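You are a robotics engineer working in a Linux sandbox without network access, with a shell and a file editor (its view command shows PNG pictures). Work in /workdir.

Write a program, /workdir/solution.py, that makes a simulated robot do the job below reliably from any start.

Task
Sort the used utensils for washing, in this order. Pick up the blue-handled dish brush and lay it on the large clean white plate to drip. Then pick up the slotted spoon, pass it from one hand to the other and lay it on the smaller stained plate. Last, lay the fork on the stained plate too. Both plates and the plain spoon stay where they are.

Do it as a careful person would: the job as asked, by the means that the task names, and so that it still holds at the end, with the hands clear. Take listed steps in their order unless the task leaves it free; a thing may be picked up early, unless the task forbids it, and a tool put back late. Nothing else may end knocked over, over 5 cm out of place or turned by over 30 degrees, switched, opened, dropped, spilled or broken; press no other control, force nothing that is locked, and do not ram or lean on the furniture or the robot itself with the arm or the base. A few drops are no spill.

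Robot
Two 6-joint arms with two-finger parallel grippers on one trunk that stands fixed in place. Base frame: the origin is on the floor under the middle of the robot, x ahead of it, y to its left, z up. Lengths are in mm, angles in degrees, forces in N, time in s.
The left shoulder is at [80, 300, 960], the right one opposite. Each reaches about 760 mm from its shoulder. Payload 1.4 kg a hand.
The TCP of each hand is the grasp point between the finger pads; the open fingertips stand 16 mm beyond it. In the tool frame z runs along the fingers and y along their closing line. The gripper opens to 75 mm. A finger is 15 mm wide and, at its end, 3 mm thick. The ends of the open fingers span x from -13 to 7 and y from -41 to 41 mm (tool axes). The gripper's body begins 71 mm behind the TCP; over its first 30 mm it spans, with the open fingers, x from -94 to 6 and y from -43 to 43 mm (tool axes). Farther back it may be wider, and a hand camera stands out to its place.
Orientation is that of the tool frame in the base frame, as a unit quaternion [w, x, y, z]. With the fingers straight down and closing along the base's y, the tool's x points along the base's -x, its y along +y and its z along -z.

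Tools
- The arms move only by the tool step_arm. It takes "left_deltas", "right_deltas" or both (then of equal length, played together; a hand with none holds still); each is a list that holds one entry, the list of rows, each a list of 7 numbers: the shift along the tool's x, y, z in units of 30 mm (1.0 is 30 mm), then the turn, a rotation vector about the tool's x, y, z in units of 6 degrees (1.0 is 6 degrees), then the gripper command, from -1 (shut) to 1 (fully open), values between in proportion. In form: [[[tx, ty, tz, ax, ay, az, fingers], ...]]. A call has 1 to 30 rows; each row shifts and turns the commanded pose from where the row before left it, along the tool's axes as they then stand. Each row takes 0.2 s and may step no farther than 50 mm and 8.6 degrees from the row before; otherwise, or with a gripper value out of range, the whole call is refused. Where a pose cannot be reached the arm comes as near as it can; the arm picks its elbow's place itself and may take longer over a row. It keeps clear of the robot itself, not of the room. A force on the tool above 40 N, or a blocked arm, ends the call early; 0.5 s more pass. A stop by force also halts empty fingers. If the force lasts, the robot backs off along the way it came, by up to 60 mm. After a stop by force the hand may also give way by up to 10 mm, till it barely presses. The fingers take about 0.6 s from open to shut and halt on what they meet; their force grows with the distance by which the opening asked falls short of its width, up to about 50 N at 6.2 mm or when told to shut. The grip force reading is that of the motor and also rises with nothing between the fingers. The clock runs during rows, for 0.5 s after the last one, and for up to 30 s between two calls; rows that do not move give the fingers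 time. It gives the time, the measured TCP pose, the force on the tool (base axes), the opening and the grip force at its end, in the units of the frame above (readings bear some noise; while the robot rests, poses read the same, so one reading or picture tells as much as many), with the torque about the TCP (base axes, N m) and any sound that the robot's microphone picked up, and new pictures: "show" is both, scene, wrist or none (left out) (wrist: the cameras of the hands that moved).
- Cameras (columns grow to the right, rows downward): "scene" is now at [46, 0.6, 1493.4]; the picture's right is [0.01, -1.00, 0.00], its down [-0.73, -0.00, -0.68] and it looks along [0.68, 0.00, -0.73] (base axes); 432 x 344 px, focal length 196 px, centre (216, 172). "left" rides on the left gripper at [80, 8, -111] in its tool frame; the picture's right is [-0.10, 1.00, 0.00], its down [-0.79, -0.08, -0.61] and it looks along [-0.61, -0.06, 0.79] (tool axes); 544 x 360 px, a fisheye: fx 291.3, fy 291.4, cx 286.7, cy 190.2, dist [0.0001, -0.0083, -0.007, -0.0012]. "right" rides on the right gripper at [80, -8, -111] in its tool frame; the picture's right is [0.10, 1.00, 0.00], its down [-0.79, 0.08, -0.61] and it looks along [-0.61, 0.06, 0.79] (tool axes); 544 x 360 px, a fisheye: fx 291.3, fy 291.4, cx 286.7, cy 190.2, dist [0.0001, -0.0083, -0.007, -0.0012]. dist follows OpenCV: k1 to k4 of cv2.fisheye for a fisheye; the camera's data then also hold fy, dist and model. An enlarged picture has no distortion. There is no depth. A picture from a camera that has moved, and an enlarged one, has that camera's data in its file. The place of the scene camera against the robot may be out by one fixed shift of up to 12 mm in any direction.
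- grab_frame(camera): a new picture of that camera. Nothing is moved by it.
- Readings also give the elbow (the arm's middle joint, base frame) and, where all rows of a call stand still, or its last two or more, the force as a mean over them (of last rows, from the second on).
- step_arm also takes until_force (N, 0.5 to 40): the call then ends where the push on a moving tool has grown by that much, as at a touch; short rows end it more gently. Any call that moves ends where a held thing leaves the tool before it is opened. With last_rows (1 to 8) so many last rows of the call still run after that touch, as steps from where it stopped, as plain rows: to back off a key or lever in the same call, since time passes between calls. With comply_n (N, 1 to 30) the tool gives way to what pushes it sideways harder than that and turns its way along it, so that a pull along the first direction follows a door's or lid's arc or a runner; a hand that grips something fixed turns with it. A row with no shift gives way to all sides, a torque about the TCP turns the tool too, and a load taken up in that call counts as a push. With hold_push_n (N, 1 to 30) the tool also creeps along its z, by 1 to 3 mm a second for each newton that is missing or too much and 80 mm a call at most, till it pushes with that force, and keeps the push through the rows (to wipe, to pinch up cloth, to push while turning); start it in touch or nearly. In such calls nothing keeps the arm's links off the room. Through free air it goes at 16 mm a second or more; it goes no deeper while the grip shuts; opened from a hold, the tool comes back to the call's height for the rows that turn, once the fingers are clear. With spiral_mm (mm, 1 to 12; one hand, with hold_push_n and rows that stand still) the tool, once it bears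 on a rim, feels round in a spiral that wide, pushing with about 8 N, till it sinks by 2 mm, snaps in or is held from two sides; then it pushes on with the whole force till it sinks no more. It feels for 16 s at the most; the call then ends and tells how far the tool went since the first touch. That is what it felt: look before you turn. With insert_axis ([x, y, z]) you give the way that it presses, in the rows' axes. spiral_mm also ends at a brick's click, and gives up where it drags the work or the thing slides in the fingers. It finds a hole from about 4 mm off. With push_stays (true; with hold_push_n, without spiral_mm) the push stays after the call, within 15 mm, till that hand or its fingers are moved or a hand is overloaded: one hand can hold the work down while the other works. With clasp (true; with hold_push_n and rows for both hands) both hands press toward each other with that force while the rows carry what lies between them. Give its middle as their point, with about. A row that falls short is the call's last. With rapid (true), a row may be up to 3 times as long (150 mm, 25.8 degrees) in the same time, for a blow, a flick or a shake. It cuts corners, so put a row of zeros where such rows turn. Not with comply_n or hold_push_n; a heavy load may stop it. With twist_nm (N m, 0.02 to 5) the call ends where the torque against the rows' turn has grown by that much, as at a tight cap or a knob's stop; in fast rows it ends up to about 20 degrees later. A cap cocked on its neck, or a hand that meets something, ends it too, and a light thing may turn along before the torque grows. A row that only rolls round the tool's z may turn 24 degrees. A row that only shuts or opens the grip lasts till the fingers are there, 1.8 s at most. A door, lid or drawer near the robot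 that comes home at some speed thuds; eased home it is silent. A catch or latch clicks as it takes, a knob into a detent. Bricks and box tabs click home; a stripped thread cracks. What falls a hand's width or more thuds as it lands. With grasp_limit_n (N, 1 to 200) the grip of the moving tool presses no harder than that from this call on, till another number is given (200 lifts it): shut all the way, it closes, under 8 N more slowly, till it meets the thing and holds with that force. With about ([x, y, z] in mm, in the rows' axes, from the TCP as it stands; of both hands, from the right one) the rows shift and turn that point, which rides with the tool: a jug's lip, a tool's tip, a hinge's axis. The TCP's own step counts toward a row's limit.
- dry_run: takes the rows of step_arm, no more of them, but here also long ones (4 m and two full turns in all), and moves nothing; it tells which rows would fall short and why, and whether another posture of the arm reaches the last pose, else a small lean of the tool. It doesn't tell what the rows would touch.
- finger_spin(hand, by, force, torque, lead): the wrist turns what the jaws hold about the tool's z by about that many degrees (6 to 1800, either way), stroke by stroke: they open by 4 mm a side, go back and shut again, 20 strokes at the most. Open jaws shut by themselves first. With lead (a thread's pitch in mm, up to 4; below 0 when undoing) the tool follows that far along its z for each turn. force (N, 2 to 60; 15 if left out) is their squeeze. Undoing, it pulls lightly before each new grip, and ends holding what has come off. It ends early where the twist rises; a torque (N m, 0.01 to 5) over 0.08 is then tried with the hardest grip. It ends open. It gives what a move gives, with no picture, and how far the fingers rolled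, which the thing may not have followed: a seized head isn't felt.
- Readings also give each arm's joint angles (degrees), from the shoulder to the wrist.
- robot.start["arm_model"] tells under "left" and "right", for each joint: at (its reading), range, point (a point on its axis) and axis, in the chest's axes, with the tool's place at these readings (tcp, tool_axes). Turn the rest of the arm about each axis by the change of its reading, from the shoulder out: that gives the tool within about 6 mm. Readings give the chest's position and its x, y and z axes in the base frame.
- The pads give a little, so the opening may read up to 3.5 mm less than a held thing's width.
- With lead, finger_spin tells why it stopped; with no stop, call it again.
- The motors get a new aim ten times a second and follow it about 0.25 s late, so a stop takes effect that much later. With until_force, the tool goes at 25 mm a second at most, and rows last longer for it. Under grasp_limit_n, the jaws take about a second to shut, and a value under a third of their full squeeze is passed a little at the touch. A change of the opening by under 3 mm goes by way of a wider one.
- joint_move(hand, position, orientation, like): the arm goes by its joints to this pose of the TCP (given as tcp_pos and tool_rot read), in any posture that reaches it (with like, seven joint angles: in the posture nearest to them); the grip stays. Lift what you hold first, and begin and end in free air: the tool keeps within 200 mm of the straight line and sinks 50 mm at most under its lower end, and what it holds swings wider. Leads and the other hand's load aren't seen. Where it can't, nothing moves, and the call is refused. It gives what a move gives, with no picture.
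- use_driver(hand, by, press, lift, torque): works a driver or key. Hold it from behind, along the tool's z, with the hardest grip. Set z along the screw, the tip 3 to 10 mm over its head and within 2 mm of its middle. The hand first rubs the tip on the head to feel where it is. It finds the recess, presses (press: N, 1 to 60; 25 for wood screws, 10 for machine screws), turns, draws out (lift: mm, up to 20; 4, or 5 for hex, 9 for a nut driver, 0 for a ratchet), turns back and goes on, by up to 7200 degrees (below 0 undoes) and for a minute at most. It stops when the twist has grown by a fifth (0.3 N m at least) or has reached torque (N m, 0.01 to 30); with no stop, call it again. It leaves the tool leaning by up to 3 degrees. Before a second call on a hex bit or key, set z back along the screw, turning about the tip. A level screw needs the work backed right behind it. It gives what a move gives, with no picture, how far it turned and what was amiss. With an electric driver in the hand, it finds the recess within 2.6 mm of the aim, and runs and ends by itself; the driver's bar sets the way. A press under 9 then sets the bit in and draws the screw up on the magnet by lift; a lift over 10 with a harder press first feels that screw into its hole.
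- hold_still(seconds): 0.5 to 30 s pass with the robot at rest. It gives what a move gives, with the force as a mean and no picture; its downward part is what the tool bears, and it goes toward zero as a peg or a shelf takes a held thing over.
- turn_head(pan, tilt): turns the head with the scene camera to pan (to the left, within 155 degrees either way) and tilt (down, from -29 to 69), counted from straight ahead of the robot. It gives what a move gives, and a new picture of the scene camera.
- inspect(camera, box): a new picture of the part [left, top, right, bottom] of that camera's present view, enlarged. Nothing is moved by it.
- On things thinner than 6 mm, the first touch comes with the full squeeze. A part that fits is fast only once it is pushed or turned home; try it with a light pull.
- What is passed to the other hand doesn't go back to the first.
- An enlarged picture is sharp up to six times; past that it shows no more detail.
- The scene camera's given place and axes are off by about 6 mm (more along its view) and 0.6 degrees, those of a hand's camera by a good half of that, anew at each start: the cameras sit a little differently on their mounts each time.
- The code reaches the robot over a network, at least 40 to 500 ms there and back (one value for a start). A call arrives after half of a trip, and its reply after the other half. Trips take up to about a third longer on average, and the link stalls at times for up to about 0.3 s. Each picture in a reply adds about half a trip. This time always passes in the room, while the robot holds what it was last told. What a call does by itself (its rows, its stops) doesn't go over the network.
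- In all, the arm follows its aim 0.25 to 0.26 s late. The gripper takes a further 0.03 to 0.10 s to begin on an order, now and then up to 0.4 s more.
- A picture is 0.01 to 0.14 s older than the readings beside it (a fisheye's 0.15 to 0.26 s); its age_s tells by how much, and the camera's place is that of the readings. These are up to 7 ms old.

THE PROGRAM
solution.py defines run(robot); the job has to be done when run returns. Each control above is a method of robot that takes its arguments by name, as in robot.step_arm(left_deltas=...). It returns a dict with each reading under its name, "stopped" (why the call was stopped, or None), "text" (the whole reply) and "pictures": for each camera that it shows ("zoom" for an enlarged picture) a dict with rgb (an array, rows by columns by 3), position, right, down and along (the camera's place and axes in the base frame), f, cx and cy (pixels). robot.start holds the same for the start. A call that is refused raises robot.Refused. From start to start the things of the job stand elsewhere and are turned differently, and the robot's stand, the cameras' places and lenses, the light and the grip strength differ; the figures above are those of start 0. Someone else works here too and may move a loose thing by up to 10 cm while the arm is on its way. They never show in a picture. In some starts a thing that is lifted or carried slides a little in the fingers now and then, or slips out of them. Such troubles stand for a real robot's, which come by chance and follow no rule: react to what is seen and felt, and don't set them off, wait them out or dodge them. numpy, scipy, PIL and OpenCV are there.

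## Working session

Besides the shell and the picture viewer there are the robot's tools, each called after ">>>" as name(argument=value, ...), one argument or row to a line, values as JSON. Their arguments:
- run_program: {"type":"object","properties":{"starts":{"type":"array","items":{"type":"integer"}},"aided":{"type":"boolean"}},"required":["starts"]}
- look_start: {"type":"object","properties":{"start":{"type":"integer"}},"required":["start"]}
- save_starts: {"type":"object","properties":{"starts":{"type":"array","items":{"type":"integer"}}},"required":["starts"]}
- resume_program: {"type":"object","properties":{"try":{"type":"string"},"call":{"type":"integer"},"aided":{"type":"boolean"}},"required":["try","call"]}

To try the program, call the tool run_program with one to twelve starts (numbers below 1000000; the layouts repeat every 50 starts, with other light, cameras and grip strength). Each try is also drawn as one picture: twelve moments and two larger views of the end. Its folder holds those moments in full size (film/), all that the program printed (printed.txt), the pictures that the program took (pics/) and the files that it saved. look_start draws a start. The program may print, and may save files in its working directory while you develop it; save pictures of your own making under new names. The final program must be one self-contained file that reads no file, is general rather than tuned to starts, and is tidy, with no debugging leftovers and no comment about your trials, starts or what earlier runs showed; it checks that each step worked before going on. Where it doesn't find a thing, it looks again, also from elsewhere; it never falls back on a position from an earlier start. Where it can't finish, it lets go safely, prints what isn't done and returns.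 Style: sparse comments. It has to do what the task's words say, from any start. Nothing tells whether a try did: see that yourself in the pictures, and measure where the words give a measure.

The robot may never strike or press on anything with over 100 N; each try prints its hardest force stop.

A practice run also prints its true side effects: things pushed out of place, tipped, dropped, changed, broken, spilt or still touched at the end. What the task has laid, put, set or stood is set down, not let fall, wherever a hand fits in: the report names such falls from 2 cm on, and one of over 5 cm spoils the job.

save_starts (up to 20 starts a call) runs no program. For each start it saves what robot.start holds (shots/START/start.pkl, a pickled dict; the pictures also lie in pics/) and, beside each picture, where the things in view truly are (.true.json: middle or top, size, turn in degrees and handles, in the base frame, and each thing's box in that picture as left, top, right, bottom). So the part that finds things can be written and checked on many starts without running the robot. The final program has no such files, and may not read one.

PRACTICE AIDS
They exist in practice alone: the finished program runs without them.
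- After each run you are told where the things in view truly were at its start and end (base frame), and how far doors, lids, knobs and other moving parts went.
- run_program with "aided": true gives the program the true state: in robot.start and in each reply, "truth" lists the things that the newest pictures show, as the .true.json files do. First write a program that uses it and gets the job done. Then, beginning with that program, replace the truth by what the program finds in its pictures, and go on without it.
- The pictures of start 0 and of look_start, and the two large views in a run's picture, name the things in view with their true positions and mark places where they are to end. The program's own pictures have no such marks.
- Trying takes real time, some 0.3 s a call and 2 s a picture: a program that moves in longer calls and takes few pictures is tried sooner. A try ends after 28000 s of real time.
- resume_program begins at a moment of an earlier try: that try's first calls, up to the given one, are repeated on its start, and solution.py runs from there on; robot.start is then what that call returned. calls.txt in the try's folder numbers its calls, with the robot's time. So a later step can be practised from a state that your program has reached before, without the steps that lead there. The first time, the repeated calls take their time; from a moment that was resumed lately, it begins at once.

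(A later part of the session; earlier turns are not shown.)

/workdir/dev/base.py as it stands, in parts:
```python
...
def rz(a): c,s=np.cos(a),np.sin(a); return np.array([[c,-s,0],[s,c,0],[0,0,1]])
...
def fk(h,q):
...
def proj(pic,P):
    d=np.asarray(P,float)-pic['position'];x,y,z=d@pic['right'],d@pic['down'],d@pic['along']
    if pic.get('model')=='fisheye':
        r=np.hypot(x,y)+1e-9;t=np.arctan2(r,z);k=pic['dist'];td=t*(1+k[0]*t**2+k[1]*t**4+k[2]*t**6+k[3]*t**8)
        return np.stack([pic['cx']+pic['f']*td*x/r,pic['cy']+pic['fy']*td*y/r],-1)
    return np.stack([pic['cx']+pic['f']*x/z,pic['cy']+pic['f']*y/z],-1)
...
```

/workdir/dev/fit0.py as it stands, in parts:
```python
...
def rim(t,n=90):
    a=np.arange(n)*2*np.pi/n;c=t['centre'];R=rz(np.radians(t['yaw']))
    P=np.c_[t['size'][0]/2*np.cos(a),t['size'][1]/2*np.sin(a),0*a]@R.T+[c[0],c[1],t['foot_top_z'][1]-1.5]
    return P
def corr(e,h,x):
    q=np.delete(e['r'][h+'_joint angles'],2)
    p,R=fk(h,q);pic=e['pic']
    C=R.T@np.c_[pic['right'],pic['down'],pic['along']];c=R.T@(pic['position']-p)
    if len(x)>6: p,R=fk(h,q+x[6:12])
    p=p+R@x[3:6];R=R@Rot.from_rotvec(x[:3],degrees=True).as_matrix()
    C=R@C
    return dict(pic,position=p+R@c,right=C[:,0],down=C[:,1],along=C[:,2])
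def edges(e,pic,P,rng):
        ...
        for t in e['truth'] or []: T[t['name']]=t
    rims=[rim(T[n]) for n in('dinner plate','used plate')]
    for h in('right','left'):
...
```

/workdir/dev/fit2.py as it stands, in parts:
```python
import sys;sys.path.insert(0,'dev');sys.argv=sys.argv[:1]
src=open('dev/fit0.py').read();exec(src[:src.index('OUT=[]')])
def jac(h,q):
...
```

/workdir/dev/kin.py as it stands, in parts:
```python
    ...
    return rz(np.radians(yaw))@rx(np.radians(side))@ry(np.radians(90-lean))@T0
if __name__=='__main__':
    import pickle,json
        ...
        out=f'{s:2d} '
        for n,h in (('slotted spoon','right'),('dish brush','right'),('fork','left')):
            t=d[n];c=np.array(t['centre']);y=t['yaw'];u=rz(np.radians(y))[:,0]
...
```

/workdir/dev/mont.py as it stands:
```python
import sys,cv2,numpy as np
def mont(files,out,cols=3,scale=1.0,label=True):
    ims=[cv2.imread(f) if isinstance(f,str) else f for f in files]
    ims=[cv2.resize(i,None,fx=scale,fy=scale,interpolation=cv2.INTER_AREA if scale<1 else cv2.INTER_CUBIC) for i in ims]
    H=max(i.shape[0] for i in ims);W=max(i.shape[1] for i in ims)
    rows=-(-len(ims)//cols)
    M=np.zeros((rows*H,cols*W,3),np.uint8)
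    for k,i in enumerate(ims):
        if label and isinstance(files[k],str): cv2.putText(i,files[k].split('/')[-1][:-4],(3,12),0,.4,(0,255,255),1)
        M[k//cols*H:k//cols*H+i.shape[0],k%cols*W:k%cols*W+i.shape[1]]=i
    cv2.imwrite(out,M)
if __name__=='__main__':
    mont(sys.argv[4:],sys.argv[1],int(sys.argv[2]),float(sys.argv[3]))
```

View /workdir/dev/v.png

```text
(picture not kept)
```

```bash
cd /workdir; cat > dev/shape0.py <<'E'
import sys;sys.path.insert(0,'dev');sys.argv=sys.argv[:1]
src=open('dev/fit0.py').read();exec(src[:src.index('OUT=[]')])
L=pickle.load(open('runs/006_start0/log.pkl','rb'));L5=pickle.load(open('runs/005_start0/log.pkl','rb'));T={}
for e in L:
    for t in e['truth'] or []: T[t['name']]=t
rims=[rim(T[n]) for n in('dinner plate','used plate')]
X={'right':np.array([-0.33,-0.47,-0.2,0.57,2.96,1.72,-0.54,1.14,-0.55,0.99,-0.97,-2.15]),'left':np.array([0.35,-0.86,-0.05,1.92,0.87,-0.45,1.27,-1.73,1.98,-2.21,3.07,0.57])}
views=[]
for LL in(L,L5):
  for i,e in enumerate(LL):
    h=e['tag']
    if h not in X: continue
    x0=X[h];x=x0.copy();sig=np.r_[[.01]*6,[.3]*6]*3
    for rng in(8,5,3,2):
        obs=[edges(e,corr(e,h,x),P,rng) for P in rims]
        f=lambda x:np.concatenate([((proj(corr(e,h,x),P)-u)*n).sum(1) for P,u,n in obs]+[(x-x0)/sig])
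        x=least_squares(f,x,loss='soft_l1').x
    views.append((h,e['tag'],corr(e,h,x)))
    if i+1<len(LL) and LL[i+1]['tag'].startswith('zoom '+h): views.append((h,LL[i+1]['tag'],corr(LL[i+1],h,x)))
pickle.dump((T,views),open('dev/views0.pkl','wb'))
def rect(pic,t,mode,K=4,zf=None):
    R=rz(np.radians(t['yaw']));c=np.array([*t['centre'][:2],868.]);n=t['size'][0]/2+12
    s=np.arange(-n,n,1/K)
    v=np.arange(45,-15,-1/K) if mode=='side' else np.arange(35,-35,-1/K)
    S,V=np.meshgrid(s,v)
    P=np.stack([S,0*S,V],-1) if mode=='side' else np.stack([S,V,zf(S)],-1)
    uv=proj(pic,P@R.T+c).astype(np.float32)
    im=cv2.remap(pic['rgb'][...,::-1],uv[...,0],uv[...,1],cv2.INTER_CUBIC)
    for a in range(-120,121,20):
        u=int((a+n)*K);im[::3,min(max(u,0),im.shape[1]-1)]=(0,0,255);cv2.putText(im,str(a),(u+2,10),0,.35,(0,0,255))
    for a in range(-30,41,10):
        u=int((v[0]-a)*K)
        if 0<=u<len(v): im[u,::3]=(0,160,0) if a else (255,0,0)
    return im
if __name__=='__main__':
    ims=[]
    for n in('slotted spoon','fork','dish brush'):
        for h,tag,pic in views:
            if tag.endswith(n):
                d=(pic['position']-[*T[n]['centre'][:2],868])@rz(np.radians(T[n]['yaw']));print(n,d)
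                if abs(d[0])<60 or 'brush' in n: ims.append(rect(pic,T[n],'side'))
    mont(ims,'dev/v.png',2,.8)
E
python3 dev/shape0.py
```

```text
slotted spoon [-11.02 173.46 135.76]
slotted spoon [-13.32 146.93  98.89]
slotted spoon [ 84.02 117.87 113.86]
fork [  6.74 137.56 144.87]
fork [  5.86 150.7   94.3 ]
fork [-119.04   85.12  141.52]
dish brush [ -94.37 -173.01  135.87]
```

View /workdir/dev/v.png

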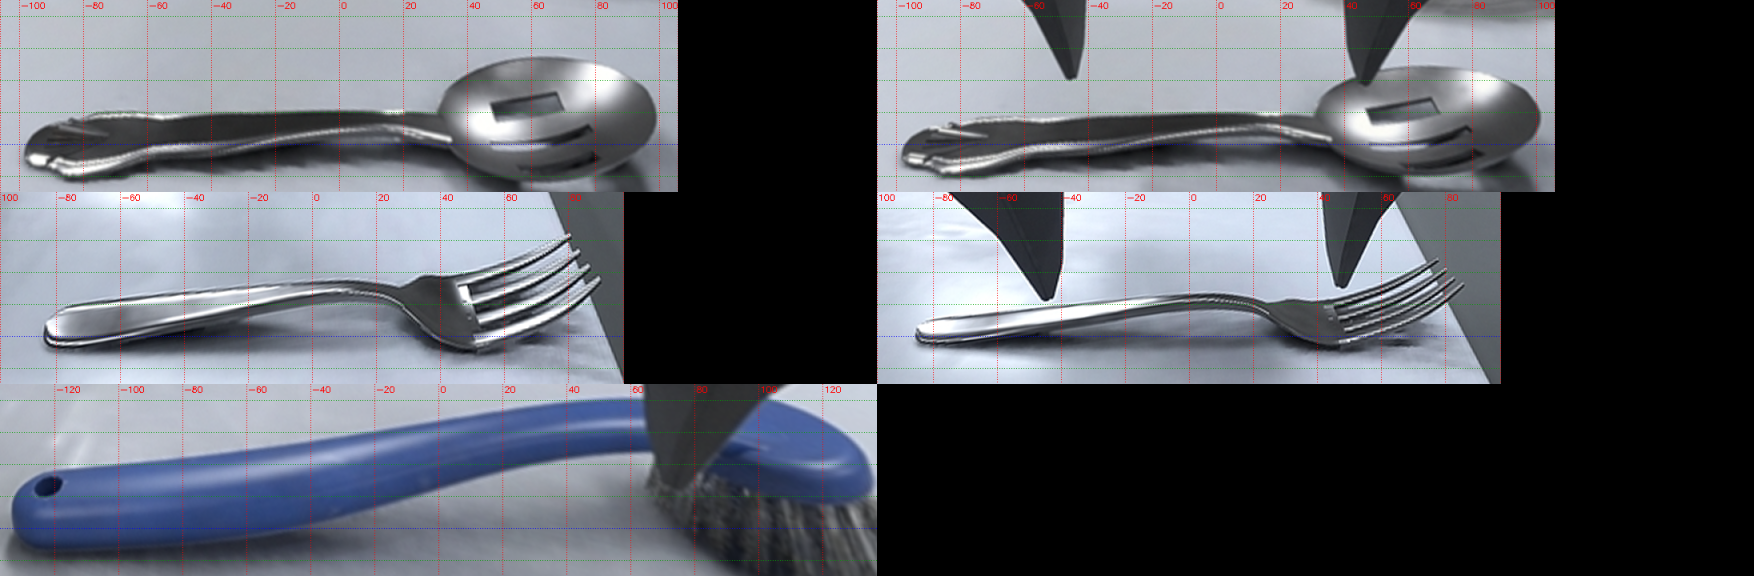

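```bash
cd /workdir; cat > dev/shape1.py <<'E'
import sys;sys.path.insert(0,'dev');sys.argv=sys.argv[:1]
from base import *
from mont import mont
src=open('dev/shape0.py').read();exec(src[src.index('def rect'):src.index('if __name__')])
T,views=pickle.load(open('dev/views0.pkl','rb'))
import json
def ld(f):
    p={k:(np.array(v) if isinstance(v,list) else v) for k,v in json.load(open(f+'.json')).items()};p['rgb']=cv2.imread(f+'.png')[...,::-1];return p
ims=[]
n='slotted spoon';zf=lambda s:np.interp(s,[-94,-70,10,30,94],[2,4,13,12,18])
for h,tag,pic in views+[('s','scene',ld('runs/004_start0/pics/042_zoom'))]:
    d=(pic['position']-[*T[n]['centre'][:2],868])@rz(np.radians(T[n]['yaw']))
    u=proj(pic,np.array(T[n]['centre']))
    if tag=='scene' or (np.linalg.norm(d)<330 and 60<u[0]<480 and 20<u[1]<300 and 'brush' not in tag):
        im=rect(pic,T[n],'top',3,zf);cv2.putText(im,str(d.astype(int))+tag[:4],(5,200),0,.45,(0,0,0));ims.append(im)
mont(ims,'dev/v.png',3,.85)
E
python3 dev/shape1.py
```

```text
(no output)
```

View /workdir/dev/v.png

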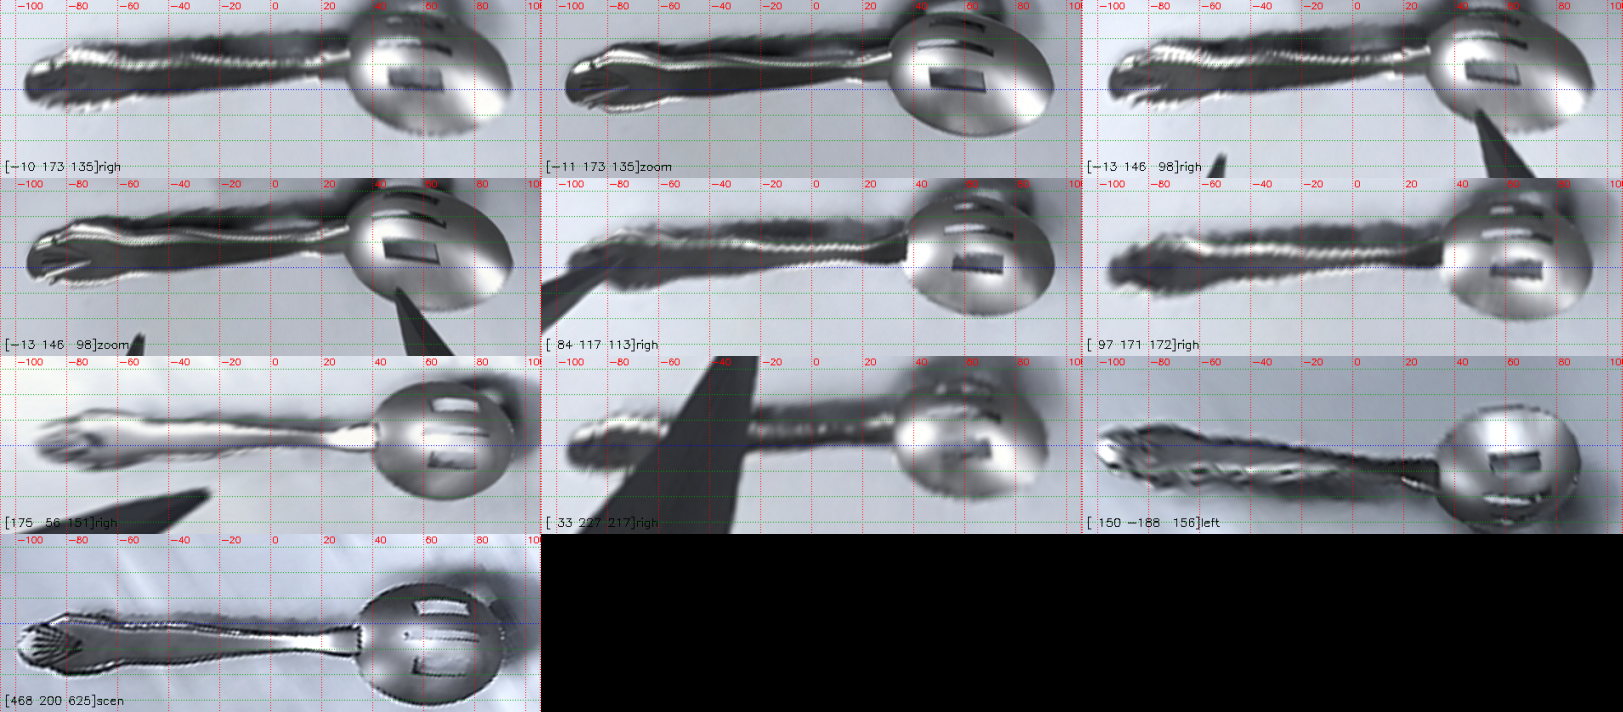

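```bash
cd /workdir; cat > dev/fing.py <<'E'
import sys;sys.path.insert(0,'dev')
from base import *
np.set_printoptions(precision=2,suppress=True,linewidth=160)
# nominal mount and mean tip pixel
for h in('left','right'):
    tips=[];C=[];Ps=[]
    for s in range(40):
        st=pickle.load(open(f'shots/{s}/start.pkl','rb'));pic=st['pictures'][h]
        p,R=fk(h,np.delete(st[h+'_joint angles'],2))
        C.append(R.T@np.c_[pic['right'],pic['down'],pic['along']]);Ps.append(R.T@(pic['position']-p))
        if st[h+'_tcp_pos'][2]<1000: continue
        g=cv2.resize(pic['rgb'].mean(2).astype(np.float32),None,fx=4,fy=4,interpolation=cv2.INTER_CUBIC);t=[]
        for u in(212,359):
            w=g[4*140:4*190,4*(u-14):4*(u+14)];m=w<(np.percentile(w,5)+np.percentile(w,80))/2
            n,lab=cv2.connectedComponents(m.astype(np.uint8));k=np.bincount(lab[-1][lab[-1]>0]).argmax();ys,xs=np.nonzero(lab==k)
            t+=[(xs[ys<=ys.min()+3].mean()+.5)/4-.5+u-14,ys.min()/4-.5+140]
        tips.append(t)
    tips=np.array(tips);ok=(tips[:,1]>142)&(tips[:,3]>142);tips=tips[ok]
    C=np.mean(C,0);P=np.median(Ps,0);print(h,P,Rot.from_matrix(C).as_rotvec(degrees=True),C.T,len(tips),tips.mean(0),tips.std(0))
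    K=np.array([[291.3,0,286.7],[0,291.4,190.2],[0,0,1]])
    d=cv2.fisheye.undistortPoints(tips.mean(0).reshape(-1,1,2),K,pic['dist'])[:,0];d=np.c_[d,[1,1]]@C.T
    print(P+d*((16-P[2])/d[:,2:]))
L=pickle.load(open('runs/006_start0/log.pkl','rb'))
for i in (21,23):
    e=L[i];pic=e['pic'];p,R=fk('left',np.delete(e['r']['left_joint angles'],2));w=e['r']['left_width']
    def bp(u,v,ax,val,sh=np.zeros(3)):
        d=R.T@(pic['along']+pic['right']*(u-pic['cx'])/pic['f']+pic['down']*(v-pic['cy'])/pic['f']);o=R.T@(pic['position']-p)+sh
        return o+d*(val-o[ax])/d[ax]
    if i==23:
        a=bp(154,204,2,16);b=bp(383,183,2,16);print(w,a,b)
        sh=np.array([5.5-a[0]/2-b[0]/2,-(a[1]+b[1])/2,0])
        print('inner',[bp(u,v,1,-w/2,sh) for u,v in((161,207),(172,250),(175,300),(177,400),(177,540))],[bp(u,v,1,w/2,sh) for u,v in((375,185),(373,230),(381,300),(395,400),(416,540))])
        print('outer',[bp(u,v,0,6,sh) for u,v in((146,208),(97,298),(0,415))],[bp(u,v,0,6,sh) for u,v in((389,188),(442,265),(543,365))])
    cv2.imwrite('dev/v.png',(255*(pic['rgb'][...,::-1]/255)**.6).astype(np.uint8))
E
python3 dev/fing.py
```

```text
left [  79.8     7.67 -110.67] [-28.45 -31.36  91.76] [[-0.1   1.   -0.  ]
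 [-0.79 -0.08 -0.61]
 [-0.61 -0.06  0.79]] 20 [207.62 159.11 361.09 147.61] [5.13 4.94 4.34 2.84]
[[  6.64 -40.92  16.  ]
 [  5.72  38.36  16.  ]]
right [  80.35   -7.89 -111.03] [-30.57 -27.71  81.11] [[ 0.1   1.   -0.  ]
 [-0.79  0.08 -0.61]
 [-0.61  0.06  0.79]] 23 [210.88 149.27 362.73 160.75] [5.59 6.29 3.1  4.08]
[[  5.04 -39.42  16.  ]
 [  5.8   39.47  16.  ]]
39.8 [  5.11 -24.16  16.  ] [ 5.53 20.1  16.  ]
inner [array([  7.15, -19.9 ,  11.59]), array([ -3.81, -19.9 ,  13.07]), array([-11.12, -19.9 ,   6.32]), array([-22.54, -19.9 ,  -9.78]), array([-34.99, -19.9 , -31.81])] [array([ 9.68, 19.9 ,  8.87]), array([-3.56, 19.9 , 14.09]), array([-10.46,  19.9 ,   0.77]), array([-15.73,  19.9 , -19.89]), array([-19.9 ,  19.9 , -44.39])]
outer [array([  6.  , -23.25,  13.59]), array([  6.  , -27.88, -13.34]), array([  6.  , -37.07, -38.2 ])] [array([ 6.  , 22.96, 13.52]), array([  6.  ,  28.42, -11.57]), array([  6.  ,  37.78, -35.69])]
```

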